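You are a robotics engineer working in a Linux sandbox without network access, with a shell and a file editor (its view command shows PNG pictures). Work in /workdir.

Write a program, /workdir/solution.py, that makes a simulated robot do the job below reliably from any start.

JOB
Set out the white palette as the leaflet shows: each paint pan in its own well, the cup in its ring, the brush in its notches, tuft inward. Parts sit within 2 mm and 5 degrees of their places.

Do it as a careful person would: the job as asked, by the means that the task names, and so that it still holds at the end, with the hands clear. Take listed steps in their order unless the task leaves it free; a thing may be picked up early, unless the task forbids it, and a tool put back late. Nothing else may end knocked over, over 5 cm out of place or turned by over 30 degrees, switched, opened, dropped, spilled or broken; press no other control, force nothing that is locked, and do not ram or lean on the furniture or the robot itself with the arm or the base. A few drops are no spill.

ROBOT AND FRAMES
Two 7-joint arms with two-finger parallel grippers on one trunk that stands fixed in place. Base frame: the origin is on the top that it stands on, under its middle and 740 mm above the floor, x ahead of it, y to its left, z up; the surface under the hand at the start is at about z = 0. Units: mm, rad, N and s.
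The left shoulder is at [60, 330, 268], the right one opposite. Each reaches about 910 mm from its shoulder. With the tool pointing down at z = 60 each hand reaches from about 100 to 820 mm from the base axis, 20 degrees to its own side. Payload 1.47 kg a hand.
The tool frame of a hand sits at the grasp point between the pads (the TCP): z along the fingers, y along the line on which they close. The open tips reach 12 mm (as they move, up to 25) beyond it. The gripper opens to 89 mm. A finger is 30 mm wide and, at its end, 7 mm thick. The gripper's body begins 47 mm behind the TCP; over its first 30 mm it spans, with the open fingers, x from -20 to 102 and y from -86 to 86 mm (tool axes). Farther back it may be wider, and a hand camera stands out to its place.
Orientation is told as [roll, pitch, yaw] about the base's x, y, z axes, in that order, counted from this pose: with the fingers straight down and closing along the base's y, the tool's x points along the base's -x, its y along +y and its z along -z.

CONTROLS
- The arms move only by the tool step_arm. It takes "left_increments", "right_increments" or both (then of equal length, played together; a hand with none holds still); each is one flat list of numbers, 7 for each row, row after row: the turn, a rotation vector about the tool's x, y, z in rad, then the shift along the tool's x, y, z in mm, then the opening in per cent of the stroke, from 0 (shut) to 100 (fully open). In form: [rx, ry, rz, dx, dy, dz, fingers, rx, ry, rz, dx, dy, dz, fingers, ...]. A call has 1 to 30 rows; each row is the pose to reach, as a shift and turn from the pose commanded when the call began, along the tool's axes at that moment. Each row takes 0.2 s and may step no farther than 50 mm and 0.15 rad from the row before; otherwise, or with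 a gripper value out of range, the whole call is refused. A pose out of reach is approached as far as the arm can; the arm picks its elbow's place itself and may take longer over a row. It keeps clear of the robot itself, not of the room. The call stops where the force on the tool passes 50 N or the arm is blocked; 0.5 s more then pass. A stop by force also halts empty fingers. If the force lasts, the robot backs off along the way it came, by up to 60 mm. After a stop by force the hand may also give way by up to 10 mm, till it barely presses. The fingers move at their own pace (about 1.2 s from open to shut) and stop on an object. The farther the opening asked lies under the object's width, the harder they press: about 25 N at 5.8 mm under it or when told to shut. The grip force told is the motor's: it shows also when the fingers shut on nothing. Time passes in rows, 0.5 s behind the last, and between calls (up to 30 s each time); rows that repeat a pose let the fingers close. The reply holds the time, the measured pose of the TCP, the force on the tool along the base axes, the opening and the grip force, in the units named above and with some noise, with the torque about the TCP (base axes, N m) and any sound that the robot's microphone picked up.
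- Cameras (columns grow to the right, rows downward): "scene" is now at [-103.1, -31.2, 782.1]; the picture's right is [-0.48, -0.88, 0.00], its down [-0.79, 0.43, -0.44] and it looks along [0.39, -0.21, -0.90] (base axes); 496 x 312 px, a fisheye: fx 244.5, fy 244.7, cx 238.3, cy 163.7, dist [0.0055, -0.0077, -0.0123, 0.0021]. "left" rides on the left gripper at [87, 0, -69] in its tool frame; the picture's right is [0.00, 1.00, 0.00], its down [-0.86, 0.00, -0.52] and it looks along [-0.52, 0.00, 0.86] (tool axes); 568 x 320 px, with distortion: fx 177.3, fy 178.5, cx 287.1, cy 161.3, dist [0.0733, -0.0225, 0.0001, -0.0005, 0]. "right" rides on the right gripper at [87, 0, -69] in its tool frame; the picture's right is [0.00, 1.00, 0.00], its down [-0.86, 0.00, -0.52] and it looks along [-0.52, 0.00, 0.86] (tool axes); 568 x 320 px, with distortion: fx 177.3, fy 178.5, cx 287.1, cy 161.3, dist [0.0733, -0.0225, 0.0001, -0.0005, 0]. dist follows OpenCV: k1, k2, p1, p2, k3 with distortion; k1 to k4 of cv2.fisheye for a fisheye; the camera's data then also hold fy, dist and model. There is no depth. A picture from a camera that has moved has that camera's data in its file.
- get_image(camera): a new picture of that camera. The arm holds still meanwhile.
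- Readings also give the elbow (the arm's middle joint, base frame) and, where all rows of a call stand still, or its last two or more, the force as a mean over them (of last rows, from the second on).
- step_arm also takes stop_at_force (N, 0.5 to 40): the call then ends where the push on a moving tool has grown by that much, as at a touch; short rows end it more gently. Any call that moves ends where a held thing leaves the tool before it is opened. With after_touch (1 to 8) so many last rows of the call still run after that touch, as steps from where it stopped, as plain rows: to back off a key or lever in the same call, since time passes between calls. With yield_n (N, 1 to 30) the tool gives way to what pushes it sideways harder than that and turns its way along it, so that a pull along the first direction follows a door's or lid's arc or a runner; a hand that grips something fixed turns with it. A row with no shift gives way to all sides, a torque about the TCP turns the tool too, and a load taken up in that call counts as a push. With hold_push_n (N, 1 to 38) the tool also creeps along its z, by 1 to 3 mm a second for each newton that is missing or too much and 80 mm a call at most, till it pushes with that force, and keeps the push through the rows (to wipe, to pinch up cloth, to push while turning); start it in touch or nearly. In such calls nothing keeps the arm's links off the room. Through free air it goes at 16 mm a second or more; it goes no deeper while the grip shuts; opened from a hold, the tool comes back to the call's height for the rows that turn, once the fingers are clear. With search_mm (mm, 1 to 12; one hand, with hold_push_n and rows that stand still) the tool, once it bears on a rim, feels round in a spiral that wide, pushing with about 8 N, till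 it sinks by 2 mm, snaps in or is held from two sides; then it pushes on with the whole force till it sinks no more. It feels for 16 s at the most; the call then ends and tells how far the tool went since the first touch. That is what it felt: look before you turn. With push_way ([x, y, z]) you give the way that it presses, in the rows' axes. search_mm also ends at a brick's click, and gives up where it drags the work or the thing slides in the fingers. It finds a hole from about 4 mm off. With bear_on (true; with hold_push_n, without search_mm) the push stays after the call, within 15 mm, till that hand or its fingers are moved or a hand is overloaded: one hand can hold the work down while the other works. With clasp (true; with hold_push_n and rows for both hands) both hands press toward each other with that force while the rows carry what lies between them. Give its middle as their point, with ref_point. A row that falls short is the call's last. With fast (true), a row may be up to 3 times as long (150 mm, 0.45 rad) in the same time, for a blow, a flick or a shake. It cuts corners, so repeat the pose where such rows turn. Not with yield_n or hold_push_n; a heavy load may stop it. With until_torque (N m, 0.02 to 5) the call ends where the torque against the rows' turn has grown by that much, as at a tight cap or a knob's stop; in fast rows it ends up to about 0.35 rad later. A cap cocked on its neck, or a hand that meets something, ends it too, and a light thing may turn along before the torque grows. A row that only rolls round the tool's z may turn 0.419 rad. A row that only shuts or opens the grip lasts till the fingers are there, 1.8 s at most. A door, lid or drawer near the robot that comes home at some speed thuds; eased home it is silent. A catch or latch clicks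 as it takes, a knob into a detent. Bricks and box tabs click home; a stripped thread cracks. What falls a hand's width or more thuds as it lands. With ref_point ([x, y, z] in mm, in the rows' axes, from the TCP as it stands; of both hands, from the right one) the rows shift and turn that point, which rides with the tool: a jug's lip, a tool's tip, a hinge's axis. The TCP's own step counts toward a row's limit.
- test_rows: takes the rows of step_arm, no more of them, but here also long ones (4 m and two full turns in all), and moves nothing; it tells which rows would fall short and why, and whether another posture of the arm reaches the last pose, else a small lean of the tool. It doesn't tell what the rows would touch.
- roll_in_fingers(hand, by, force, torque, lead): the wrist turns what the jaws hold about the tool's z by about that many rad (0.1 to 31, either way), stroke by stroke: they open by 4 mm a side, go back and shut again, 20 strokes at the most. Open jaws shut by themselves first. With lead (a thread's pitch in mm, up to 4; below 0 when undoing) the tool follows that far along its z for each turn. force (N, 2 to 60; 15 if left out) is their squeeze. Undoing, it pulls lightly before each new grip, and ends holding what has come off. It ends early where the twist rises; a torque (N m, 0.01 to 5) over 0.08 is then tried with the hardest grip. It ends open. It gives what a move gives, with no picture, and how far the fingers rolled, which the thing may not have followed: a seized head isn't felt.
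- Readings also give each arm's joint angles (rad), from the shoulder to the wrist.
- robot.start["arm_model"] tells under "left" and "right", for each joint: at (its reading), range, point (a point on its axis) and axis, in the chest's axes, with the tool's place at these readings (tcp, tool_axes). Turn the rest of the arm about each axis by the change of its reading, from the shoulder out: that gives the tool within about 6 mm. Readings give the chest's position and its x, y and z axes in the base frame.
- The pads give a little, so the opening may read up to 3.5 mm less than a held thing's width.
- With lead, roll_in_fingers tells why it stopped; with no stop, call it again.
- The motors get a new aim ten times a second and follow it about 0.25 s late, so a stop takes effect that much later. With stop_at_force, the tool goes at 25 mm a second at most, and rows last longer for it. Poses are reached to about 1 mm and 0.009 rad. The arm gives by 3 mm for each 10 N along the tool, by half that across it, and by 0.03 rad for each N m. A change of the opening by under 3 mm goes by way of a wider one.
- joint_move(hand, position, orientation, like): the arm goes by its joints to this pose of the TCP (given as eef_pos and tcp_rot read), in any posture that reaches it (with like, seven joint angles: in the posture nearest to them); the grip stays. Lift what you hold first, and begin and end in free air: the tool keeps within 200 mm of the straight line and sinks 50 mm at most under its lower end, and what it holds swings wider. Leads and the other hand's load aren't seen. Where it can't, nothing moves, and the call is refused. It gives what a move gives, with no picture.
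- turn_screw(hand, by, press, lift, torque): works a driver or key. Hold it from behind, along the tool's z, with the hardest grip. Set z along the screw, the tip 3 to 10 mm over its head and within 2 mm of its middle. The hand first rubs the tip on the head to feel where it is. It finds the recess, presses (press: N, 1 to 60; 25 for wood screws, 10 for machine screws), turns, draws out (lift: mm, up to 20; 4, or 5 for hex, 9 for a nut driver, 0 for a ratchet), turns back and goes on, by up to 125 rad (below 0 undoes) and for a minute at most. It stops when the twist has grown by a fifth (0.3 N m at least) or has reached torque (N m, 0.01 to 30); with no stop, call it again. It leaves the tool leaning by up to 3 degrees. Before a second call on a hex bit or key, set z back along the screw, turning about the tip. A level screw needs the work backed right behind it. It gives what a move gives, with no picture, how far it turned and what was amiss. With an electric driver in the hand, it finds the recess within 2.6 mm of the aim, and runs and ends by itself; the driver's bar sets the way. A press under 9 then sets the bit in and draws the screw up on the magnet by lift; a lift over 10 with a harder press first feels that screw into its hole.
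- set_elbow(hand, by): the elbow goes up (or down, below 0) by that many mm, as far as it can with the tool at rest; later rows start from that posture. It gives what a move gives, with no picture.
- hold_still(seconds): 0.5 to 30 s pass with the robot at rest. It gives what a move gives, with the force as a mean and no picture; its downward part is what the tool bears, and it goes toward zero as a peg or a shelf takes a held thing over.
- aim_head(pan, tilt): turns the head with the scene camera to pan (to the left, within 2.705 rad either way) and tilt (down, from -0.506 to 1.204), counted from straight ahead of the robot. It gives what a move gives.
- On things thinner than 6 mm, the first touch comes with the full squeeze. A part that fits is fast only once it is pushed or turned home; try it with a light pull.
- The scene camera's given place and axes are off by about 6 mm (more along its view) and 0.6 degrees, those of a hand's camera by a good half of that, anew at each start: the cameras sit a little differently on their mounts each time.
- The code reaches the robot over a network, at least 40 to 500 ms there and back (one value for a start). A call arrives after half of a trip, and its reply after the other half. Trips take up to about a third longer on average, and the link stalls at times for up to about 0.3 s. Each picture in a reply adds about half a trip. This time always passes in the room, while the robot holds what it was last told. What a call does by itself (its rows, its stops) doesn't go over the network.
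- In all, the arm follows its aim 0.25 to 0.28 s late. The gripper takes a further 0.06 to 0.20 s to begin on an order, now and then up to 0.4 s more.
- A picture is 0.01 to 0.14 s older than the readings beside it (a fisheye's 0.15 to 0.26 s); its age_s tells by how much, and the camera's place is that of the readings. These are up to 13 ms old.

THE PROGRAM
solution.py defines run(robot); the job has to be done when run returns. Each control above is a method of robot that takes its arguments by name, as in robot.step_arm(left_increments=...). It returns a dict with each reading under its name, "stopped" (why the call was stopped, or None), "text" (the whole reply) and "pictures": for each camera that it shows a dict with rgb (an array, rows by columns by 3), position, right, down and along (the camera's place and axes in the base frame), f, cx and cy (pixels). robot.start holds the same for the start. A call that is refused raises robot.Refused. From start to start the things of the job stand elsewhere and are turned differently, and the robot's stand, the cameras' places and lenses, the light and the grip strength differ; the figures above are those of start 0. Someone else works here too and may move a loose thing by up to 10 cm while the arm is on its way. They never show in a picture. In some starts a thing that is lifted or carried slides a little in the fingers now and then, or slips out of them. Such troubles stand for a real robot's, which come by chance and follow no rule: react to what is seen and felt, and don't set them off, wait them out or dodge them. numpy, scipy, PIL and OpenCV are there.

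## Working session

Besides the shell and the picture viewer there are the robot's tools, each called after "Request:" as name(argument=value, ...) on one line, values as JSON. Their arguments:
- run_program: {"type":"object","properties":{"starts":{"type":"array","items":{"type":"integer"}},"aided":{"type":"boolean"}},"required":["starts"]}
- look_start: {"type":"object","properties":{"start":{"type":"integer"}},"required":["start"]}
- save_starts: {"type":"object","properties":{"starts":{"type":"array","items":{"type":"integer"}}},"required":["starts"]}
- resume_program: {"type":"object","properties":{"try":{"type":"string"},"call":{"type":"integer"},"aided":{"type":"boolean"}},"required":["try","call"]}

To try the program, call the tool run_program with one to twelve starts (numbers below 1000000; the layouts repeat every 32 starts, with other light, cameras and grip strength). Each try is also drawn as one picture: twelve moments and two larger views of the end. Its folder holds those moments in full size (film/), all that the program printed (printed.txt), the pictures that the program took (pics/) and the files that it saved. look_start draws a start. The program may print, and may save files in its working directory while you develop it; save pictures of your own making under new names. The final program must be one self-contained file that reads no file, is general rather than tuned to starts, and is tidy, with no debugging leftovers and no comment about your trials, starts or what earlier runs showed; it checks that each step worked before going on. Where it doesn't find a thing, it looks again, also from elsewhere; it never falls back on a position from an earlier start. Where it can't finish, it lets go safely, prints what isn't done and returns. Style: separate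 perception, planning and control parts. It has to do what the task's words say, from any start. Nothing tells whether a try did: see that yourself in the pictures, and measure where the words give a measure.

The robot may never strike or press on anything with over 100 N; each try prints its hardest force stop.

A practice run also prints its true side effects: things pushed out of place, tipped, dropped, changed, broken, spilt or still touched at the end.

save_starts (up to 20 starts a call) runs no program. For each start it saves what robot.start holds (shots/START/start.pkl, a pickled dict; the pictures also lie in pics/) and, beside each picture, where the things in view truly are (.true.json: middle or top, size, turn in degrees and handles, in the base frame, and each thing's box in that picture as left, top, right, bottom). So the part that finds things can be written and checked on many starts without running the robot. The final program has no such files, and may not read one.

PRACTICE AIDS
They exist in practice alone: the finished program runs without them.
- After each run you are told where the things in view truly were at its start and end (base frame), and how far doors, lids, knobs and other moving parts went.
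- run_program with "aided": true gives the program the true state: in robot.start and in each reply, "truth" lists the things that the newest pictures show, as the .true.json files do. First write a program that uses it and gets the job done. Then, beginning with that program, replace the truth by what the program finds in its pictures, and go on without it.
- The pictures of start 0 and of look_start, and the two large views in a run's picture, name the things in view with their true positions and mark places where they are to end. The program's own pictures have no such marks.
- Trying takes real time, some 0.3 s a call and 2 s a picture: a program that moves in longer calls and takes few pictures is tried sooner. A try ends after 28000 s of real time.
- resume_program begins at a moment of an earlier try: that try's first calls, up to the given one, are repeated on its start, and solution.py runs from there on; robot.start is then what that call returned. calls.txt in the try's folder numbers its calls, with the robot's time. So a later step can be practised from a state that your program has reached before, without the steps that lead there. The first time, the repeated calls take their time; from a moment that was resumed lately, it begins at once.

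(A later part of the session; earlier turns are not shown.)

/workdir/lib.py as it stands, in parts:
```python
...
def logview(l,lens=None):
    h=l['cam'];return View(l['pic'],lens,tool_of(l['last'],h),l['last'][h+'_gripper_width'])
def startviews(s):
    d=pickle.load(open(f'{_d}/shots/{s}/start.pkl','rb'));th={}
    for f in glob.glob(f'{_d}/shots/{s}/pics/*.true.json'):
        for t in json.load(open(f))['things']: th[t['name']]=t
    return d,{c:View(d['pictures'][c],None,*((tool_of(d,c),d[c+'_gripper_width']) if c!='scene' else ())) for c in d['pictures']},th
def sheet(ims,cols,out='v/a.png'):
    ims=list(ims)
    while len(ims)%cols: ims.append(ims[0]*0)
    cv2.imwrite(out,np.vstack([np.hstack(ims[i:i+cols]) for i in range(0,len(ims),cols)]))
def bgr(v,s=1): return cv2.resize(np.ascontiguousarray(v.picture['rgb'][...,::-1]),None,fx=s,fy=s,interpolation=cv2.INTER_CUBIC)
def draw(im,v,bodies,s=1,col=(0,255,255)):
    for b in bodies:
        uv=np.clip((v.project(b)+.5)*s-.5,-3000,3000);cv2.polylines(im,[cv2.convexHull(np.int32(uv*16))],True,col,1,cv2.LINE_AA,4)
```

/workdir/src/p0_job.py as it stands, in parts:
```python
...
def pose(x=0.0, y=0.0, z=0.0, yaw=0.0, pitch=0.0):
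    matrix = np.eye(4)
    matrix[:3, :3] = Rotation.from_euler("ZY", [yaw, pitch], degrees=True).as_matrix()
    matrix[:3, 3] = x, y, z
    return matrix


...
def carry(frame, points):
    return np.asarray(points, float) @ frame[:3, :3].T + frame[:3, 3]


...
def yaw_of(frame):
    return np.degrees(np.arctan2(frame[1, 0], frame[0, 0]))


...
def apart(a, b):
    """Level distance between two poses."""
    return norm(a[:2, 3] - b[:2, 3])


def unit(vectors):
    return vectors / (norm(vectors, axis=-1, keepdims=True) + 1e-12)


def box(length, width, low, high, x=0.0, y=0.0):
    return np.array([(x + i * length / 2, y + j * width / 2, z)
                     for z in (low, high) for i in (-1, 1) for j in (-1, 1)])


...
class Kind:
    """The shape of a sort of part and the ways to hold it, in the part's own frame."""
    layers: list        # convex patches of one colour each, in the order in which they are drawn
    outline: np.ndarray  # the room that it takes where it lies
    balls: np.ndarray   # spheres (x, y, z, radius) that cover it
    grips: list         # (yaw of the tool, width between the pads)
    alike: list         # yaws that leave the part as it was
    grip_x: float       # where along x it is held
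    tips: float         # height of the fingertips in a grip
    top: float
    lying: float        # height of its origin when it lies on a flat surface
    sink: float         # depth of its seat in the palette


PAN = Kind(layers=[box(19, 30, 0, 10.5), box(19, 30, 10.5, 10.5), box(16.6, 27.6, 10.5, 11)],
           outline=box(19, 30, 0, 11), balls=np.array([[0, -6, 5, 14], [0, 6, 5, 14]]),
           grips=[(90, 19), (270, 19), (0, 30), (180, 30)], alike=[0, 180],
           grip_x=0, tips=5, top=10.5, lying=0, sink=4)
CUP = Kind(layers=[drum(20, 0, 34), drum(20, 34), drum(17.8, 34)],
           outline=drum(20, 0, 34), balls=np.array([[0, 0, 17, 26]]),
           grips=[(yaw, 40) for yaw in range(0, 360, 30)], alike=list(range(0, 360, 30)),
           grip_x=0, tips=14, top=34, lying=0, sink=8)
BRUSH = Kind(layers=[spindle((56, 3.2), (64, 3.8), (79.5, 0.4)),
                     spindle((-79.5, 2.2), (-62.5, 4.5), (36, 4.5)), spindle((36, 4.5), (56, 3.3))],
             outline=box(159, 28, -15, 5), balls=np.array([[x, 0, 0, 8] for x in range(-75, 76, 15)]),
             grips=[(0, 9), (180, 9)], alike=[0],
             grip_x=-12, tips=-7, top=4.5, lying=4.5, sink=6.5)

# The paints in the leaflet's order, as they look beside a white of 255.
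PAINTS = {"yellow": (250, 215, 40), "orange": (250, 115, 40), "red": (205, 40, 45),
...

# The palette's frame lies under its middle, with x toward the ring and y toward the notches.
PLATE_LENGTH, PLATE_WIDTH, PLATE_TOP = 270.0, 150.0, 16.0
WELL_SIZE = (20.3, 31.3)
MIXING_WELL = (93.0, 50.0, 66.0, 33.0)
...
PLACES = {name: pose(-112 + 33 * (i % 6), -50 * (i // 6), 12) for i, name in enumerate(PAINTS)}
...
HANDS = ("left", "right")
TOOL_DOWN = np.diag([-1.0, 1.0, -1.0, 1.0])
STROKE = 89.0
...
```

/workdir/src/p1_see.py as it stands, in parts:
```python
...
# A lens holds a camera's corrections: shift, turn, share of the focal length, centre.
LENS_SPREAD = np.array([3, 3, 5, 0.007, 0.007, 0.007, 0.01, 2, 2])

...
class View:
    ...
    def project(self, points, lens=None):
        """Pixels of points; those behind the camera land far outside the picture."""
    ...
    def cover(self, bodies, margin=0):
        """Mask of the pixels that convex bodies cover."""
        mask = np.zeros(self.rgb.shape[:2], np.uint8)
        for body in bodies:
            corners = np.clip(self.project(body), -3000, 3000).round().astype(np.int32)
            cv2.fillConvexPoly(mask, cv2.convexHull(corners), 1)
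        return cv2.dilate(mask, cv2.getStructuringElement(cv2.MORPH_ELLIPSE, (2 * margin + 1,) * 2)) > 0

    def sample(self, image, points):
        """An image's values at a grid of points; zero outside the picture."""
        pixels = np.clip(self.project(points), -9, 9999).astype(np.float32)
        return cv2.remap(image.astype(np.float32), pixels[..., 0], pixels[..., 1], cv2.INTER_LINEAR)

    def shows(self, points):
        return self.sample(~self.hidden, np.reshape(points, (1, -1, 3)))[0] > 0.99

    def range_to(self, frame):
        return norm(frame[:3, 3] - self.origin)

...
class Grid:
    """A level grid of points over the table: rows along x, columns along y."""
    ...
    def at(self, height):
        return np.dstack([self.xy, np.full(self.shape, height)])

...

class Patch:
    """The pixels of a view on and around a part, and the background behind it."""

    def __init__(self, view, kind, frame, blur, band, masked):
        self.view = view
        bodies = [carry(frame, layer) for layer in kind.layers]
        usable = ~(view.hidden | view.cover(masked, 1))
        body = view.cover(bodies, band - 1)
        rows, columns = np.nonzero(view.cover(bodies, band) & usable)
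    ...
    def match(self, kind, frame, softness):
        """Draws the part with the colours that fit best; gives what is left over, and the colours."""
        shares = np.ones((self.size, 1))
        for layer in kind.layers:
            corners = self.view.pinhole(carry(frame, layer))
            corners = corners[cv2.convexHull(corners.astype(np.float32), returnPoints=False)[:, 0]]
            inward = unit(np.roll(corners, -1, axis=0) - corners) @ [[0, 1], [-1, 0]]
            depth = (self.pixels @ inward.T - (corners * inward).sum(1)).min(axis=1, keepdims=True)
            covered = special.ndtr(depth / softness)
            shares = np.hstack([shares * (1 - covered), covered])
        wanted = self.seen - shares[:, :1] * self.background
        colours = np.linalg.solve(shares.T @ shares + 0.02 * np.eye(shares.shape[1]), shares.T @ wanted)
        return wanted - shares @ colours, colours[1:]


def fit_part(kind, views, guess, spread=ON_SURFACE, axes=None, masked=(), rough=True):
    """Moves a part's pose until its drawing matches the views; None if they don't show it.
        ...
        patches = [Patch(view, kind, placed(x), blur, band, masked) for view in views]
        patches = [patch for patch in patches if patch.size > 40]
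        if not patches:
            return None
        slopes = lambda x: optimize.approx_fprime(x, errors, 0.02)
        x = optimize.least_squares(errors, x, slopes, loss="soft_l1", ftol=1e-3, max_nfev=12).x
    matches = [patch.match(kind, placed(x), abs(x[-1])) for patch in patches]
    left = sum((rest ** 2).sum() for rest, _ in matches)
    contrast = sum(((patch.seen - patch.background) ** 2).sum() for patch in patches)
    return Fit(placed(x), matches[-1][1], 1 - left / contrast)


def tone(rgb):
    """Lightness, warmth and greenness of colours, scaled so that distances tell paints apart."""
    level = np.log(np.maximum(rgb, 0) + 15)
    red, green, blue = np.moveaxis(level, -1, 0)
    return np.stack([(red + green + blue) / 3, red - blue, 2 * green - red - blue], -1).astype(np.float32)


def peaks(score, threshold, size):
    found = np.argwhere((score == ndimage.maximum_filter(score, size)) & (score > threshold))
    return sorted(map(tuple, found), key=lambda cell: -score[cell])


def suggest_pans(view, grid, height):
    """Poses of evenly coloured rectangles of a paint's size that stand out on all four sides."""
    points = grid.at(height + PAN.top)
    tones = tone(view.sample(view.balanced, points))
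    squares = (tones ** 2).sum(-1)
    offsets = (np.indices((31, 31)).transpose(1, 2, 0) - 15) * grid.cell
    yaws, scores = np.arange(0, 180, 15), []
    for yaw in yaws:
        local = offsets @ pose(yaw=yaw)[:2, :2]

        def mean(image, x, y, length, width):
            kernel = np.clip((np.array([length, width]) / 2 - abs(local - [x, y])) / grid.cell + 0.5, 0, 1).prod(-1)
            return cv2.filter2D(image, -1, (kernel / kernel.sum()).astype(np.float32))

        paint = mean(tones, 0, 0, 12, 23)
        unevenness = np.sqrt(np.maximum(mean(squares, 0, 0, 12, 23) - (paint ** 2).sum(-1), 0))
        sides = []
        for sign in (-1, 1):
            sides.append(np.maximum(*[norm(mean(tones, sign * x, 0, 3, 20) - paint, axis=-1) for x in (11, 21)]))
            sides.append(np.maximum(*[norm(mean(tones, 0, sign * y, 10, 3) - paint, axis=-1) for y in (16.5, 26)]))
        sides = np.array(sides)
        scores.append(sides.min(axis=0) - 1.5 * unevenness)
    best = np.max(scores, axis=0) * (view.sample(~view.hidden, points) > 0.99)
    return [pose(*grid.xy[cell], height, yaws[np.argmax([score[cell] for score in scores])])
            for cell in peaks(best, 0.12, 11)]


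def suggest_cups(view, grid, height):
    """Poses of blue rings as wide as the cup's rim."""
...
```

View /workdir/v/a.png

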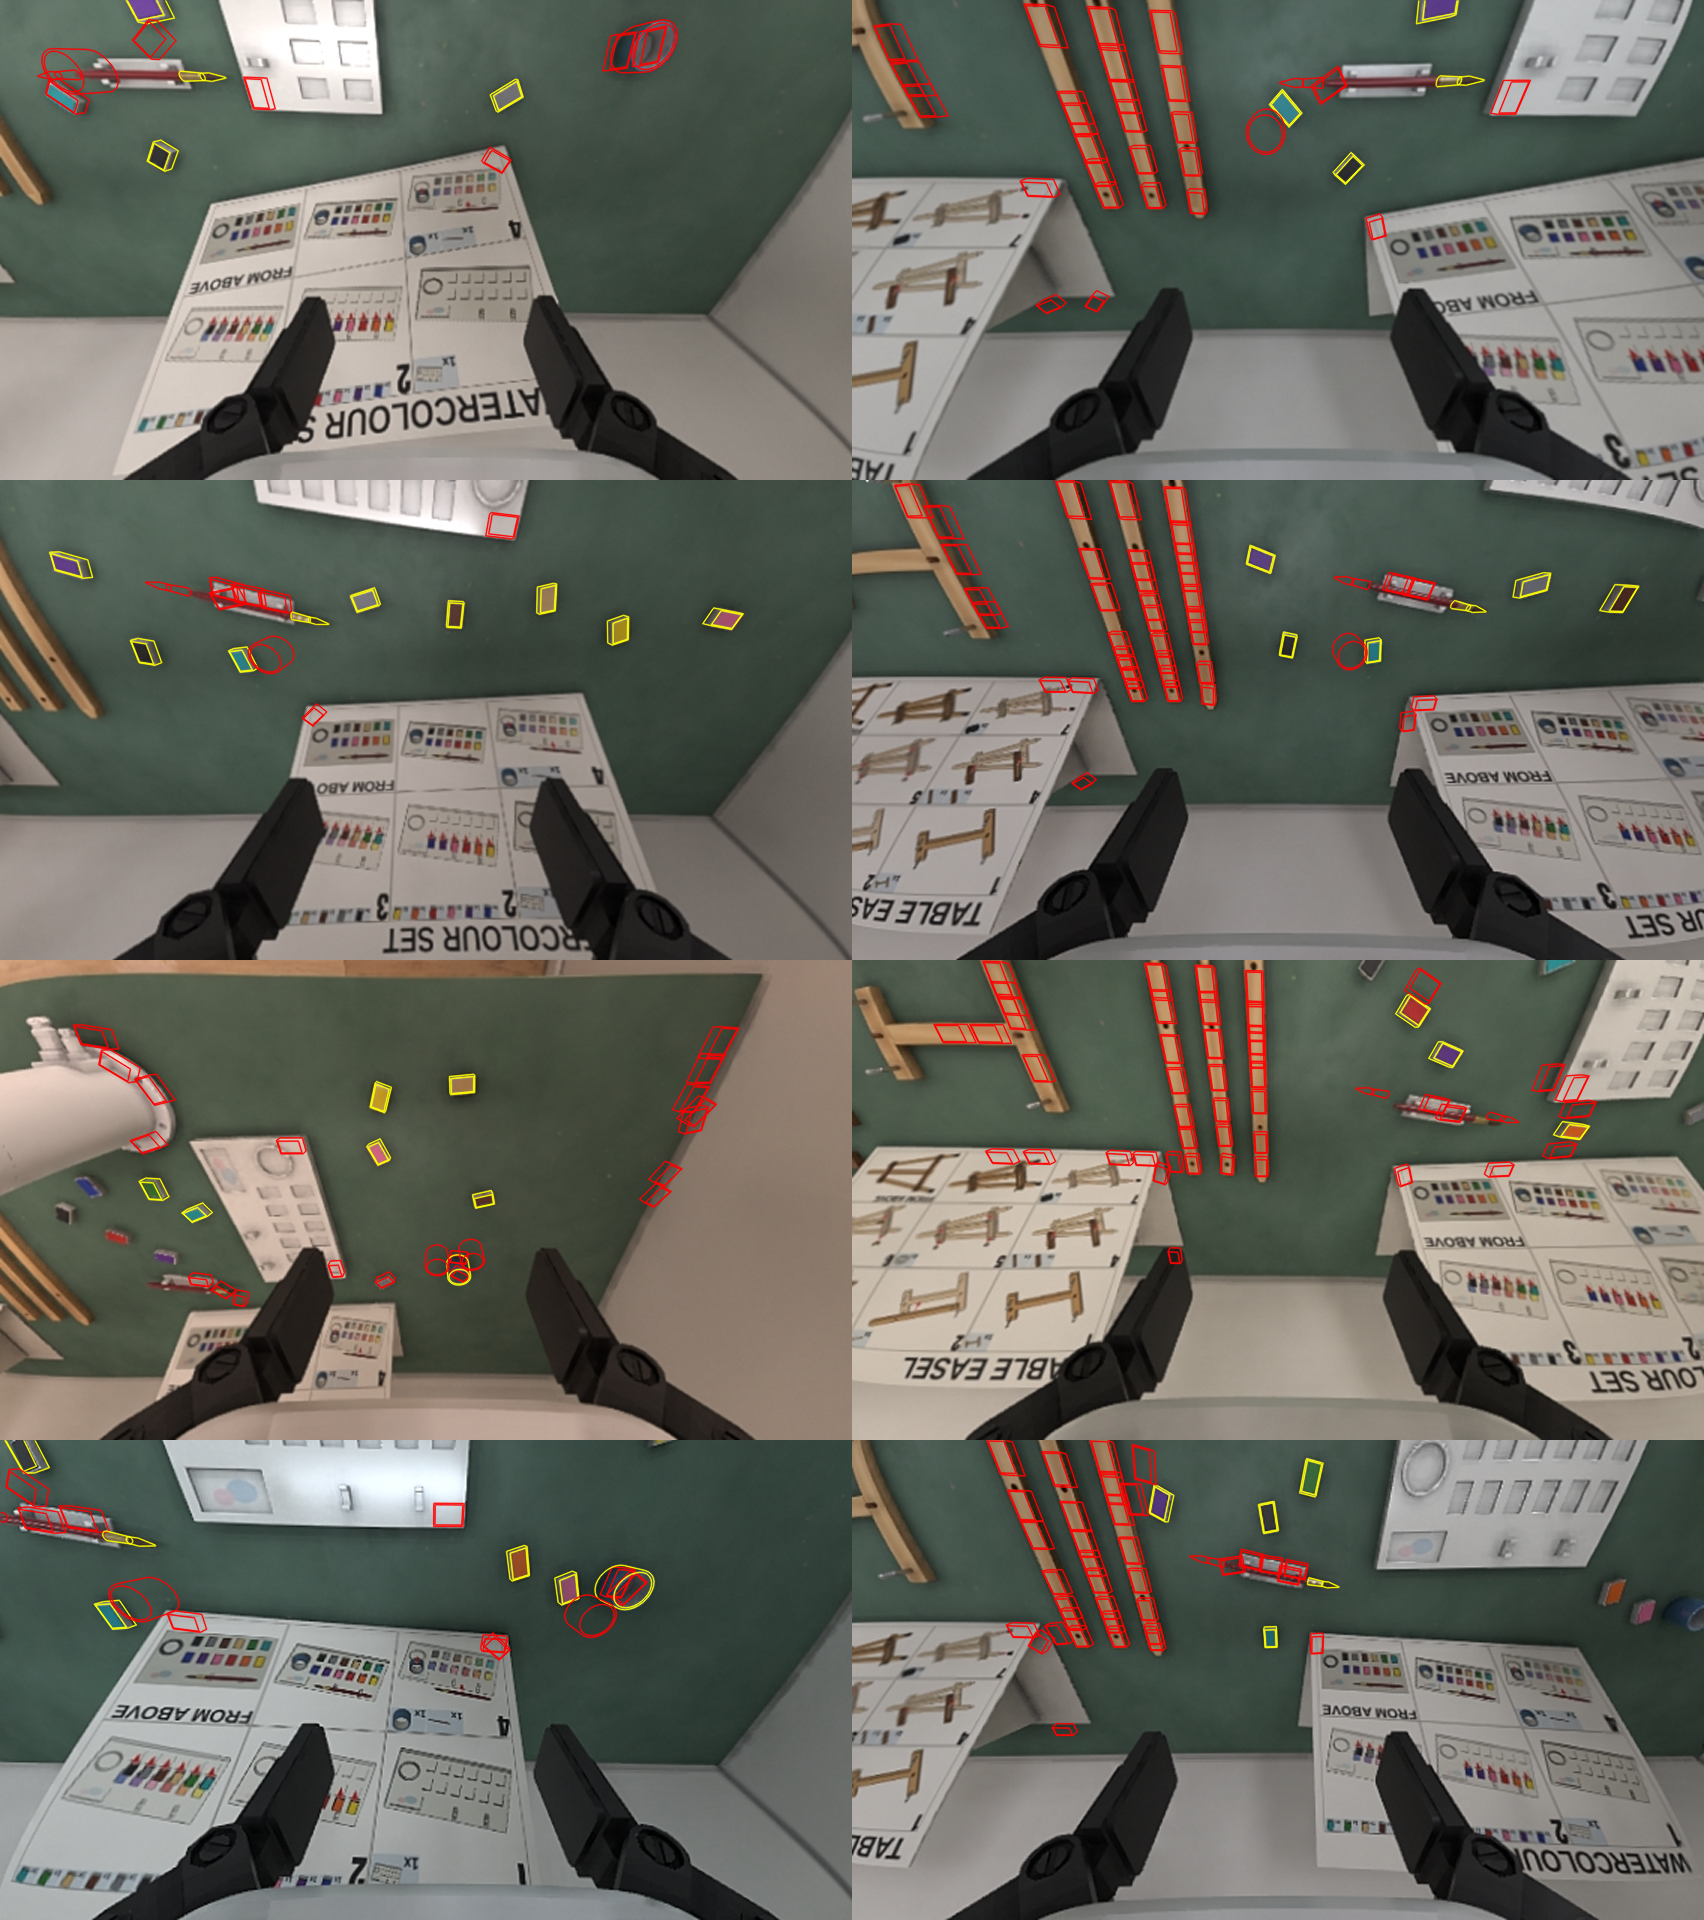

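```bash
cd /workdir; python - <<'E'
s=open('src/p0_job.py').read()
a=s.index("# The paints in the leaflet");b=s.index("# The palette's frame lies")
s=s[:a]+'''# Colours in a picture that is balanced on the table; the paints stand in the leaflet's order.
TABLE_COLOUR = np.array([82.0, 104.0, 94.0])
WHITE = np.array([215.0, 220.0, 222.0])
PAINTS = {"yellow": (207, 187, 55), "orange": (213, 106, 52), "red": (182, 62, 63),
          "pink": (205, 112, 155), "purple": (113, 75, 170), "blue": (55, 72, 175),
          "teal": (60, 160, 176), "green": (78, 142, 84), "beige": (182, 156, 116),
          "brown": (97, 68, 58), "grey": (132, 137, 148), "black": (52, 52, 55)}

'''+s[b:]
s=s.replace("""    sink: float         # depth of its seat in the palette
""","""    sink: float         # depth of its seat in the palette
    shading: float      # how far brightness counts beside hue when it is matched to a picture
""").replace("lying=0, sink=4)","lying=0, sink=4, shading=1.0)").replace("lying=0, sink=8)","lying=0, sink=8, shading=0.4)").replace("lying=4.5, sink=6.5)","lying=4.5, sink=6.5, shading=0.15)")
open('src/p0_job.py','w').write(s)
s=open('src/p1_see.py').read()
s=s.replace("[3, 3, 5, 0.007","[3, 3, 7, 0.007")
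s=s.replace("        return wanted - shares @ colours, colours[1:]","        return weigh(kind, wanted - shares @ colours), colours[1:]")
s=s.replace("((patch.seen - patch.background) ** 2).sum()","(weigh(kind, patch.seen - patch.background) ** 2).sum()")
s=s.replace("class Patch:",'''def weigh(kind, differences):
    return differences - (1 - kind.shading) * differences.mean(axis=1, keepdims=True)


class Patch:''')
a=s.index("def tone(rgb)")
s=s[:a]+'''def tone(rgb):
    """Lightness, warmth and greenness of colours, scaled so that distances tell paints apart."""
    red, green, blue = np.moveaxis(np.log(np.maximum(rgb, 0) + 15), -1, 0)
    return np.stack([(red + green + blue) / 4, red - blue, 2 * green - red - blue], -1).astype(np.float32)


PAINT_TONES = tone(np.array(list(PAINTS.values())))


def blobs(grid, mask, least_area):
    """Centre, direction, length and width of each connected region of a mask."""
    labels, _ = ndimage.label(mask)
    for label, window in enumerate(ndimage.find_objects(labels), 1):
        cells = grid.xy[window][labels[window] == label]
        if len(cells) * grid.cell ** 2 >= least_area:
            centre = cells.mean(axis=0)
            _, sizes, (along, _) = np.linalg.svd(cells - centre, full_matrices=False)
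            yield centre, along, *(sizes * np.sqrt(12 / len(cells)))


def suggest_pans(view, grid, height):
    """Poses of patches that have a paint's colour and about its size."""
    points = grid.at(height + PAN.top)
    tones = tone(view.sample(cv2.GaussianBlur(view.balanced, (0, 0), 0.6), points))
    references = np.vstack([PAINT_TONES, tone(np.array([TABLE_COLOUR * 0.6, TABLE_COLOUR, TABLE_COLOUR * 1.5, WHITE]))])
    nearest = np.argmin([((tones - reference) ** 2).sum(-1) for reference in references], axis=0)
    nearest[view.sample(~view.hidden, points) < 0.99] = -1
    found = []
    for index in range(len(PAINTS)):
        mask = ndimage.binary_opening(nearest == index, np.ones((4, 4)))
        found += [pose(*centre, height, np.degrees(np.arctan2(along[1], along[0])) + 90)
                  for centre, along, length, width in blobs(grid, mask, 150) if 16 < length < 48 and width < 36]
    return found


def suggest_cups(view, grid, height):
    """Poses of blue rings as wide as the cup's rim."""
    tones = tone(view.sample(view.balanced, grid.at(height + CUP.top)))
    blue = np.clip(-tones[..., 1] - 0.15, 0, 0.25)
    radius = norm(np.indices((25, 25)) - 12, axis=0) * grid.cell
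    rim, inside = (radius > 17) & (radius < 21), radius < 13
    score = cv2.filter2D(blue, -1, (rim / rim.sum() - inside / inside.sum()).astype(np.float32))
    peaks = (score == ndimage.maximum_filter(score, 21)) & (score > 0.06)
    return [pose(*xy, height) for xy in grid.xy[peaks][np.argsort(-score[peaks])[:3]]]


def suggest_brushes(view, grid, height):
    """Poses of slim red bars as long as the handle, each way round."""
    tones = tone(view.sample(view.balanced, grid.at(height)))
    mask = (tones[..., 2] < -0.3) & (tones[..., 1] > 0.15)
    return [pose(*(centre + 21 * way), height, np.degrees(np.arctan2(way[1], way[0])))
            for centre, along, length, width in blobs(grid, mask, 450) if 85 < length < 150 and width < 20
            for way in (along, -along)]


SUGGEST = {PAN: suggest_pans, CUP: suggest_cups, BRUSH: suggest_brushes}


def is_convincing(kind, fit):
    """Whether a fitted shape has the colours of its kind."""
    if fit is None or fit.score < 0.6:
        return False
    if kind is PAN:
        _, rim, paint = fit.colours
        return (rim.min() > 95 and np.ptp(rim) < 0.3 * rim.max() and rim.min() > paint.min() + 20
                and norm(PAINT_TONES - tone(paint), axis=1).min() < 0.5)
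    if kind is CUP:
        _, rim, inside = tone(fit.colours)
        return rim[1] < -0.25 and rim[1] < inside[1] - 0.15 and abs(inside[2]) < 0.2
    _, handle, ferrule = tone(fit.colours)
    return handle[2] < -0.3 and ferrule[1] > 0.15 and ferrule[2] > handle[2] + 0.3


'''
open('src/p1_see.py','w').write(s)
E
cat > t_det.py <<'E'
from lib import *
ims=[];T=[];C={}
for s in map(int,sys.argv[1:]):
    d,V,th=startviews(s)
    for h in HANDS:
        v=V[h];o=v.origin;g=Grid(np.maximum(o[:2]-380,[-60,-900]),np.minimum(o[:2]+380,[650,1200]),2.)
        t0=time.time();im=bgr(v,1.);got=set()
        for kind in(PAN,CUP,BRUSH):
            for p in SUGGEST[kind](v,g,15 if kind is BRUSH else 0):
                if v.range_to(p)>520: continue
                a=np.linspace(0,6.28,24)[None,:-1];ring=np.stack([p[0,3]+40*np.cos(a),p[1,3]+40*np.sin(a),0*a],-1)
                if v.sample(v.table,ring).mean()<.2: continue
                f=fit_part(kind,[v],p)
                if f is None: continue
                key={PAN:'pan',CUP:'cup',BRUSH:'colour brush'}[kind]
                near=min([t for t in th.values() if key in t['name']]+[dict(centre=[9999,0,0],name='',yaw=0)],key=lambda t:norm(np.array(t['centre'][:2])-f.pose[:2,3]));e=f.pose[:2,3]-near['centre'][:2]
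                ok=norm(e)<19;cv=is_convincing(kind,f)
                if ok and cv:
                    got.add(near['name'])
                    if kind is PAN:
                        C.setdefault(near['name'].split()[0],[]).append(f.colours[2]);dy=(yaw_of(f.pose)-near['yaw']+90)%180-90
                        if abs(dy)>4: print('  yaw off',s,h,near['name'],round(dy),round(f.score,2))
                if ok!=cv: print(s,h,key,'REJECTED '+near['name'] if ok else 'FALSE',f.pose[:2,3].round(),'sc %.2f'%f.score,'rng %d'%v.range_to(p),f.colours.round().astype(int).tolist())
                if cv: draw(im,v,[carry(f.pose,l) for l in kind.layers[::2]],1.,(0,255,255) if ok else (0,0,255))
        for n,t in th.items():
            c=np.array(t['centre'])
            if any(k in n for k in('pan','cup','colour brush')) and n not in got and norm(c-o)<480 and abs(c-o)[:2].max()<350 and v.shows(c+box(40,40,0,0)).all(): print(s,h,'MISSED',n,c)
        T.append(time.time()-t0);ims.append(im)
print('time',np.mean(T))
for k,c in C.items(): c=np.array(c);print(k,len(c),np.median(c,0).round(),tone(c).std(0),[list(PAINTS)[i] for i in norm(tone(c)[:,None]-PAINT_TONES,axis=2).argmin(1) if list(PAINTS)[i]!=k])
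sheet(ims[:12],3)
E
python t_det.py 0 1 2 3 4 5 6 7 8 9 10 11 12 13 14 15 | tail -70
```

```text
0 left pan REJECTED beige paint pan [391. 124.] sc 0.99 rng 340 [[187, 178, 161], [181, 177, 164], [223, 196, 144]]
0 left pan FALSE [630. 296.] sc 0.93 rng 453 [[176, 177, 170], [184, 184, 178], [162, 163, 156]]
0 right pan FALSE [ 321. -149.] sc 0.93 rng 516 [[63, 95, 81], [118, 112, 113], [54, 71, 65]]
1 left pan FALSE [330. 384.] sc 0.70 rng 432 [[106, 122, 143], [146, 154, 162], [74, 76, 74]]
2 right pan FALSE [412. 253.] sc 0.65 rng 438 [[262, 243, 257], [167, 200, 197], [117, 78, 83]]
3 left pan FALSE [ 398. -241.] sc 0.61 rng 458 [[123, 102, 48], [337, 392, 421], [125, 72, 70]]
3 left pan REJECTED black paint pan [ 331. -281.] sc 0.57 rng 489 [[91, 119, 107], [-6, 5, 3], [143, 145, 147]]
3 right pan FALSE [380.  21.] sc 0.87 rng 449 [[216, 219, 227], [460, 458, 474], [31, 33, 31]]
4 left colour brush FALSE [ 381. -228.] sc 0.87 rng 505 [[74, 108, 96], [138, 72, 72], [124, 103, 102]]
5 left pan REJECTED beige paint pan [329. 268.] sc 0.99 rng 407 [[122, 119, 109], [147, 145, 134], [184, 158, 118]]
5 left MISSED beige paint pan [331. 270.   6.]
8 right colour brush FALSE [388. 259.] sc 0.86 rng 441 [[64, 88, 77], [123, 65, 66], [84, 63, 62]]
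9 left pan REJECTED beige paint pan [239. 448.] sc 0.87 rng 459 [[70, 77, 61], [-45, 14, 63], [206, 180, 137]]
9 left pan FALSE [374. 296.] sc 0.60 rng 420 [[94, 157, 231], [142, 123, 109], [84, 88, 91]]
11 left pan REJECTED beige paint pan [161. 592.] sc 0.99 rng 429 [[87, 90, 84], [180, 188, 186], [239, 212, 161]]
11 left MISSED beige paint pan [166. 596.   6.]
12 right pan FALSE [369. 171.] sc 0.92 rng 493 [[209, 213, 212], [295, 298, 303], [111, 113, 111]]
14 left pan FALSE [424. 131.] sc 0.68 rng 408 [[125, 152, 197], [132, 128, 121], [99, 103, 107]]
15 right pan FALSE [344. 128.] sc 0.82 rng 495 [[205, 208, 211], [463, 470, 474], [30, 30, 30]]
time 1.160757452249527
yellow 7 [217. 199.  54.] [0.1  0.16 0.14] []
grey 8 [130. 137. 148.] [0.05 0.01 0.02] []
blue 6 [ 68.  83. 176.] [0.08 0.09 0.03] []
purple 13 [114.  76. 168.] [0.04 0.02 0.12] []
black 10 [69. 70. 74.] [0.1  0.01 0.02] []
teal 10 [ 63. 164. 179.] [0.05 0.09 0.09] []
pink 9 [227. 128. 175.] [0.06 0.03 0.03] []
green 8 [ 80. 147.  83.] [0.06 0.01 0.11] []
brown 6 [97. 65. 55.] [0.08 0.08 0.01] []
orange 7 [225. 108.  57.] [0.08 0.1  0.05] []
beige 6 [183. 156. 113.] [0.05 0.01 0.01] []
red 6 [189.  64.  65.] [0.08 0.11 0.1 ] []
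```

```bash
cd /workdir; python - <<'E'
s=open('src/p0_job.py').read()
a=s.index('PAINTS = {');b=s.index("# The palette's frame lies")
s=s[:a]+'''PAINTS = {"yellow": (217, 197, 54), "orange": (222, 108, 56), "red": (189, 62, 64),
          "pink": (220, 122, 168), "purple": (114, 76, 168), "blue": (64, 80, 176),
          "teal": (63, 164, 179), "green": (80, 147, 83), "beige": (200, 172, 126),
          "brown": (97, 65, 55), "grey": (130, 137, 148), "black": (58, 59, 62)}

'''+s[b:]
s=s.replace('''TOOL_DOWN =''','''CAMERA_MOUNT = np.array([87.0, 0.0, -69.0])
CAMERA_SLANT = 31.1
TOOL_DOWN =''')
open('src/p0_job.py','w').write(s)
s=open('src/p1_see.py').read()
a=s.index("def is_convincing")
s=s[:a]+'''def is_convincing(kind, fit):
    """Whether a fitted shape has the colours of its kind."""
    if fit is None or fit.score < 0.6:
        return False
    if kind is PAN:
        _, rim, paint = fit.colours
        distances = norm(PAINT_TONES - tone(paint), axis=1)
        colourless = list(PAINTS)[distances.argmin()] in ("grey", "black")
        if colourless and (rim.min() < paint.max() + 25 or norm(tone(paint)[1:]) > 0.22):
            return False
        return 70 < rim.min() and rim.max() < 380 and np.ptp(rim) < 0.3 * rim.max() and distances.min() < 0.55
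    if kind is CUP:
        _, rim, inside = tone(fit.colours)
        return rim[1] < -0.25 and rim[1] < inside[1] - 0.15 and abs(inside[2]) < 0.2
    _, handle, ferrule = tone(fit.colours)
    return handle[2] < -0.3 and ferrule[1] > 0.2 and ferrule[2] > -0.05


'''
open('src/p1_see.py','w').write(s)
E
cat > src/p2_palette.py <<'E'
# ---- The palette ---------------------------------------------------------------------

def palette_edges():
    """Points on the plate's outline and on the rims of its wells, the way to their dark side, and their names."""
    rectangles = {"outline": (0, 0, PLATE_LENGTH, PLATE_WIDTH), "mixing well": MIXING_WELL,
                  **{name: (*PLACES[name][:2, 3], *WELL_SIZE) for name in PAINTS}}
    points, normals, names = [], [], []
    for name, (x, y, *size) in rectangles.items():
        for axis, sign in itertools.product((0, 1), (-1, 1)):
            across, along = np.eye(3)[axis] * sign, np.eye(3)[1 - axis]
            for share in np.linspace(-0.5, 0.5, round(size[1 - axis] / 5) + 1)[1:-1]:
                points.append([x, y, PLATE_TOP] + across * size[axis] / 2 + along * share * size[1 - axis])
                normals.append(across if name == "outline" else -across)
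                names.append(name)
    return np.array(points), np.array(normals), np.array(names)


EDGE_POINTS, EDGE_NORMALS, EDGE_NAMES = palette_edges()
ON_OUTLINE = EDGE_NAMES == "outline"


@dataclass
class PaletteFit:
    pose: np.ndarray
    lens: np.ndarray
    outline: float      # share of the outline in view that lies on an edge, in the worst view
    wells: float        # the same for the wells
    doubt: float        # how far the edges leave the pose open, in mm

    @property
    def holds(self):
        return self.outline > 0.6 and self.wells > 0.45


def find_edges(view, frame, lens, reach, covered):
    """Searches across the palette's edges for the step from bright to dark.

    Gives the edge points in view, and for each the step's pixel, its direction and whether there is one.
    """
    points, normals = carry(frame, EDGE_POINTS), EDGE_NORMALS @ frame[:3, :3].T
    pixels = view.project(points, lens)
    along = unit(view.project(points + 0.1 * np.cross([0, 0, 1], normals), lens) - pixels)
    across = along @ [[0, 1], [-1, 0]]
    across *= np.sign(((view.project(points + 0.1 * normals, lens) - pixels) * across).sum(1, keepdims=True))
    steps = np.arange(-reach - 2, reach + 2.01, 0.25)
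    lines = pixels[:, None] + steps[:, None] * across[:, None]
    blocked = ndimage.map_coordinates((view.hidden | covered).astype(np.uint8), lines.T[::-1], order=0, cval=1)
    towards = unit(view.origin - points)
    side_shows = ON_OUTLINE & ((towards * normals).sum(1) > 0)
    chosen = np.flatnonzero(~blocked.any(axis=0) & ~side_shows & (towards[:, 2] > 0.35))
    strips = lines[chosen, :, None] + np.array([[-1], [0], [1]]) * along[chosen, None, None]
    profiles = ndimage.map_coordinates(view.spline, strips.T[::-1], mode="nearest", prefilter=False).mean(axis=0).T
    fall = -4 * ndimage.gaussian_filter1d(profiles, 1.5, axis=1, order=1)
    peak = fall[:, 8:-8].argmax(axis=1) + 8
    before, top, after = (fall[np.arange(len(chosen)), peak + i] for i in (-1, 0, 1))
    offsets = steps[peak] + 0.125 * (before - after) / (before - 2 * top + after - 1e-9)
    found = (top > np.where(ON_OUTLINE[chosen], 8, 2.5)) & (top >= before) & (top >= after)
    return chosen, pixels[chosen] + offsets[:, None] * across[chosen], across[chosen], found


def fit_palette(views, guess, covering, reaches=(3, 2, 1.5), free_lens=False):
    """Moves the palette's pose, and the views' common lens if it is free, until its edges match.

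    covering(view, pose) gives the bodies that hide edges in a view.
    """
    spread = np.r_[10, 10, 0.1, LENS_SPREAD if free_lens else []]
    x = np.r_[0, 0, 0, views[0].lens if free_lens else []]

    def state(x):
        return guess @ pose(x[0], x[1], 0, np.degrees(x[2])), x[3:] if free_lens else None

    def misses(x):
        frame, lens = state(x)
        return [((view.project(carry(frame, EDGE_POINTS[chosen]), lens) - pixels) * across).sum(1)
                for view, (chosen, pixels, across, _) in zip(views, edges)]

    for reach in reaches:
        frame, lens = state(x)
        edges = [find_edges(view, frame, lens, reach, view.cover(covering(view, frame), 1)) for view in views]
        found = np.concatenate([edge[3] for edge in edges])
        if found.sum() < 15:
            return PaletteFit(guess, views[0].lens, 0, 0, np.inf)
        slopes = optimize.approx_fprime(x, lambda x: np.concatenate(misses(x)), spread * 1e-3) * spread
        miss, step = np.concatenate(misses(x)), np.zeros(len(x))
        for _ in range(12):
            weights = found / (0.3 ** 2 + ((miss + slopes @ step) * 1.5 / reach) ** 2)
            normal = slopes.T @ (weights[:, None] * slopes) + np.eye(len(x))
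            step = -np.linalg.solve(normal, slopes.T @ (weights * miss) + x / spread)
        x = x + step * spread
    shares = []
    for miss, (chosen, _, _, found) in zip(misses(x), edges):
        hit = found & (abs(miss) < 0.9)
        shares.append([(hit[group].sum() + 2) / (group.sum() + 2)
                       for group in (ON_OUTLINE[chosen], ~ON_OUTLINE[chosen])])
    frame, lens = state(x)
    return PaletteFit(frame, lens, *np.min(shares, axis=0), 10 * np.sqrt(np.diag(inv(normal))[:2].max()))


def suggest_palettes(view, grid):
    """Poses of white rectangles of the plate's size with table around them, the likeliest first."""
    points = grid.at(PLATE_TOP)
    colours = view.sample(view.balanced * ~view.hidden[..., None], points)
    white = (colours.min(-1) > 125) & (np.ptp(colours, axis=-1) < 0.16 * colours.max(-1))
    contrast = white.astype(np.float32) - view.sample(view.table, points)
    half = round(180 / grid.cell)
    offsets = (np.indices((2 * half + 1,) * 2).transpose(1, 2, 0) - half) * grid.cell
    yaws, scores = np.arange(0, 180, 3), []
    for yaw in yaws:
        depth = (np.array([PLATE_LENGTH, PLATE_WIDTH]) / 2 - abs(offsets @ pose(yaw=yaw)[:2, :2])).min(-1)
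        kernel = np.tanh(depth / 3) * np.where(depth > 0, 0.3 + np.exp(-abs(depth) / 12), depth > -22)
        scores.append(cv2.filter2D(contrast, -1, (kernel / abs(kernel).sum()).astype(np.float32),
                                   borderType=cv2.BORDER_CONSTANT))
    best = np.max(scores, axis=0)
    peaks = (best == ndimage.maximum_filter(best, 25)) & (best > 0.35)
    found = zip(best[peaks], grid.xy[peaks], yaws[np.argmax(scores, axis=0)[peaks]])
    return [pose(*xy, 0, yaw) for _, xy, yaw in sorted(found, key=lambda peak: -peak[0])[:2]]


E
cat > t_pal.py <<'E'
from lib import *
none=lambda v,f:[]
for s in range(16):
    d,V,th=startviews(s);t=th['watercolour palette']
    for h in HANDS:
        v=V[h];o=v.origin;g=Grid(np.maximum(o[:2]-450,[-60,-900]),np.minimum(o[:2]+450,[650,1200]),4.)
        vis=v.shows(carry(pose(*t['centre'][:2],0,t['yaw']),EDGE_POINTS)).mean()
        t0=time.time();S=suggest_palettes(v,g);t1=time.time();o=[]
        for p in S:
            F=[fit_palette([v],p@pose(yaw=a),none,(6,4,3,2,1.5),True) for a in(0,180)];f=max(F,key=lambda f:f.wells)
            o.append(f"{(f.pose[:2,3]-t['centre'][:2]).round()} {(yaw_of(f.pose)-t['yaw']+180)%360-180:.1f} out {f.outline:.2f} wells {f.wells:.2f}/{min(x.wells for x in F):.2f}")
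        if vis>.2 or S: print(s,h,'vis %.2f'%vis,o,round(t1-t0,2),round(time.time()-t1,2))
L=pickle.load(open('runs/005_start0/log.pkl','rb'));V=[logview(l) for l in L if l['tag']=='pal']
for sel in(range(13),[0,3,6,9],[1,4,7,10],[2,5,8,11,12]):
    f=fit_palette([V[i] for i in sel],pose(271,-3,0,-91),none,(8,6,4,3,2,1.5),True);print(f.pose[:2,3],round(yaw_of(f.pose),2),f.lens*[1,1,1,1e3,1e3,1e3,100,1,1],f.outline,f.wells,f.doubt)
E
python t_pal.py
```

```text
0 left vis 0.00 ['[297. 184.] -57.6 out 0.38 wells 0.16/0.13', '[ 317. -214.] -140.3 out 0.45 wells 0.16/0.14'] 0.24 0.24
0 right vis 0.13 ['[ 249. -767.] -1.7 out 0.10 wells 0.22/0.20', '[264. -77.] 179.9 out 0.14 wells 0.26/0.20'] 0.24 0.21
1 left vis 0.35 ['[303. 194.] -152.8 out 0.46 wells 0.24/0.24', '[267. 129.] 107.5 out 0.20 wells 0.28/0.26'] 0.24 0.24
1 right vis 0.38 ['[301. -25.] 102.0 out 0.07 wells 0.27/0.27', '[ 286. -690.] -88.0 out 0.17 wells 0.24/0.20'] 0.25 0.16
2 left vis 1.00 ['[-9. -2.] 0.1 out 1.00 wells 0.93/0.47', '[-105.  595.] 98.0 out 0.00 wells 0.00/0.00'] 0.15 0.08
2 right vis 0.05 ['[ 341. -807.] 8.1 out 0.13 wells 0.24/0.23', '[ 361. -124.] -175.2 out 0.43 wells 0.17/0.13'] 0.18 0.13
3 left vis 1.00 ['[-1. -5.] -0.4 out 1.00 wells 0.87/0.25', '[191.  -4.] 6.4 out 0.30 wells 0.26/0.23'] 0.18 0.14
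3 right vis 0.45 ['[ 192. -160.] 1.2 out 0.43 wells 0.17/0.14', '[ -1. -16.] -0.4 out 0.95 wells 0.66/0.38'] 0.19 0.12
4 left vis 0.77 ['[3. 1.] 0.0 out 1.00 wells 0.90/0.31', '[ 276. -144.] -125.8 out 0.63 wells 0.22/0.20'] 0.19 0.15
4 right vis 0.68 ['[-9. -3.] -0.7 out 1.00 wells 0.96/0.37', '[221. -35.] -7.8 out 0.28 wells 0.20/0.19'] 0.19 0.13
5 left vis 0.33 ['[384. 243.] 127.9 out 0.50 wells 0.30/0.27', '[352. -55.] -168.9 out 0.32 wells 0.29/0.26'] 0.26 0.22
5 right vis 0.24 ['[352. -32.] -172.8 out 0.47 wells 0.28/0.25', '[ 323. -721.] 4.9 out 0.20 wells 0.35/0.30'] 0.26 0.21
6 left vis 0.42 ['[280. 145.] 115.0 out 0.48 wells 0.25/0.20', '[ 276. -249.] 44.4 out 0.53 wells 0.24/0.21'] 0.26 0.24
6 right vis 1.00 ['[-3.  6.] -0.1 out 1.00 wells 0.93/0.31', '[ 225. -123.] -7.4 out 0.26 wells 0.37/0.36'] 0.26 0.22
7 left vis 0.00 ['[389. 190.] -58.9 out 0.45 wells 0.20/0.19', '[ 425. -186.] 51.5 out 0.57 wells 0.20/0.17'] 0.26 0.23
7 right vis 0.00 ['[386. -64.] -1.3 out 0.30 wells 0.26/0.24', '[ 437. -113.] -92.0 out 0.10 wells 0.30/0.29'] 0.26 0.21
8 left vis 0.79 ['[-3.  5.] 0.5 out 1.00 wells 0.96/0.56', '[-161.  646.] -6.0 out 0.00 wells 0.00/0.00'] 0.22 0.13
8 right vis 0.47 ['[ 304. -125.] 86.7 out 0.36 wells 0.28/0.25', '[ 282. -734.] 86.0 out 0.30 wells 0.31/0.25'] 0.27 0.24
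9 left vis 0.70 ['[1. 4.] -0.3 out 1.00 wells 0.78/0.23', '[275.  38.] -179.4 out 0.37 wells 0.30/0.27'] 0.26 0.21
9 right vis 0.24 ['[ 256. -107.] -5.4 out 0.50 wells 0.24/0.17', '[269.  39.] -4.4 out 0.49 wells 0.25/0.20'] 0.26 0.22
10 left vis 0.18 ['[ 286. -242.] -135.1 out 0.57 wells 0.20/0.18', '[292. 261.] -43.9 out 0.42 wells 0.19/0.17'] 0.25 0.26
10 right vis 0.36 ['[ 188. -105.] 178.1 out 0.43 wells 0.24/0.20', '[ 267. -148.] -82.7 out 0.14 wells 0.28/0.19'] 0.26 0.23
11 left vis 0.62 ['[-6. -8.] -0.5 out 1.00 wells 0.84/0.32', '[-249.  649.] 84.0 out 0.00 wells 0.00/0.00'] 0.22 0.11
11 right vis 0.51 ['[180. -89.] -16.6 out 0.19 wells 0.17/0.15', '[ 203. -754.] -5.9 out 0.13 wells 0.25/0.18'] 0.26 0.23
12 left vis 0.48 ['[ 4. -4.] -0.3 out 1.00 wells 0.74/0.35', '[ 252. -165.] 56.2 out 0.54 wells 0.23/0.20'] 0.26 0.19
12 right vis 0.96 ['[-8. -0.] -0.3 out 1.00 wells 0.95/0.43', '[233. -22.] 1.3 out 0.44 wells 0.20/0.17'] 0.27 0.24
13 left vis 0.37 ['[-6.  7.] -0.2 out 1.00 wells 0.71/0.23', '[243.  87.] 170.1 out 0.15 wells 0.34/0.34'] 0.26 0.19
13 right vis 0.70 ['[-2. -7.] -0.5 out 1.00 wells 0.94/0.40', '[ 230. -100.] 174.9 out 0.37 wells 0.38/0.32'] 0.25 0.21
14 left vis 0.70 ['[-5.  2.] 0.4 out 1.00 wells 0.95/0.55', '[245. 112.] 104.6 out 0.44 wells 0.33/0.24'] 0.25 0.22
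14 right vis 1.00 ['[-5.  3.] -0.1 out 1.00 wells 0.92/0.40', '[ 205. -146.] 172.9 out 0.31 wells 0.27/0.22'] 0.25 0.25
15 left vis 0.86 ['[-1. -3.] -0.3 out 1.00 wells 0.81/0.33', '[ 262. -217.] 49.6 out 0.53 wells 0.29/0.26'] 0.24 0.14
15 right vis 0.57 ['[-5. -2.] -0.3 out 1.00 wells 0.93/0.36', '[214. -96.] 175.3 out 0.26 wells 0.26/0.26'] 0.22 0.21
[269.97  -2.35] -91.27 [ 0.45 -1.45  5.73 -0.94  1.68  4.73  0.01 -0.35 -0.69] 1.0 0.8254716981132075 0.009908725895311063
[270.05  -2.39] -91.5 [-0.09 -2.08  5.63 -2.38  1.47  8.91  0.03 -0.97 -0.79] 1.0 0.855072463768116 0.020003847291238226
[270.11  -2.37] -91.32 [ 0.38 -0.93  7.    1.84  1.9   5.49 -0.65 -0.24 -0.91] 0.989010989010989 0.8699551569506726 0.0211745518483683
[269.93  -2.34] -91.17 [ 0.56 -1.11  4.41 -3.48  1.94  2.99  0.79 -0.21  0.12] 1.0 0.8365384615384616 0.014767253781173663
```

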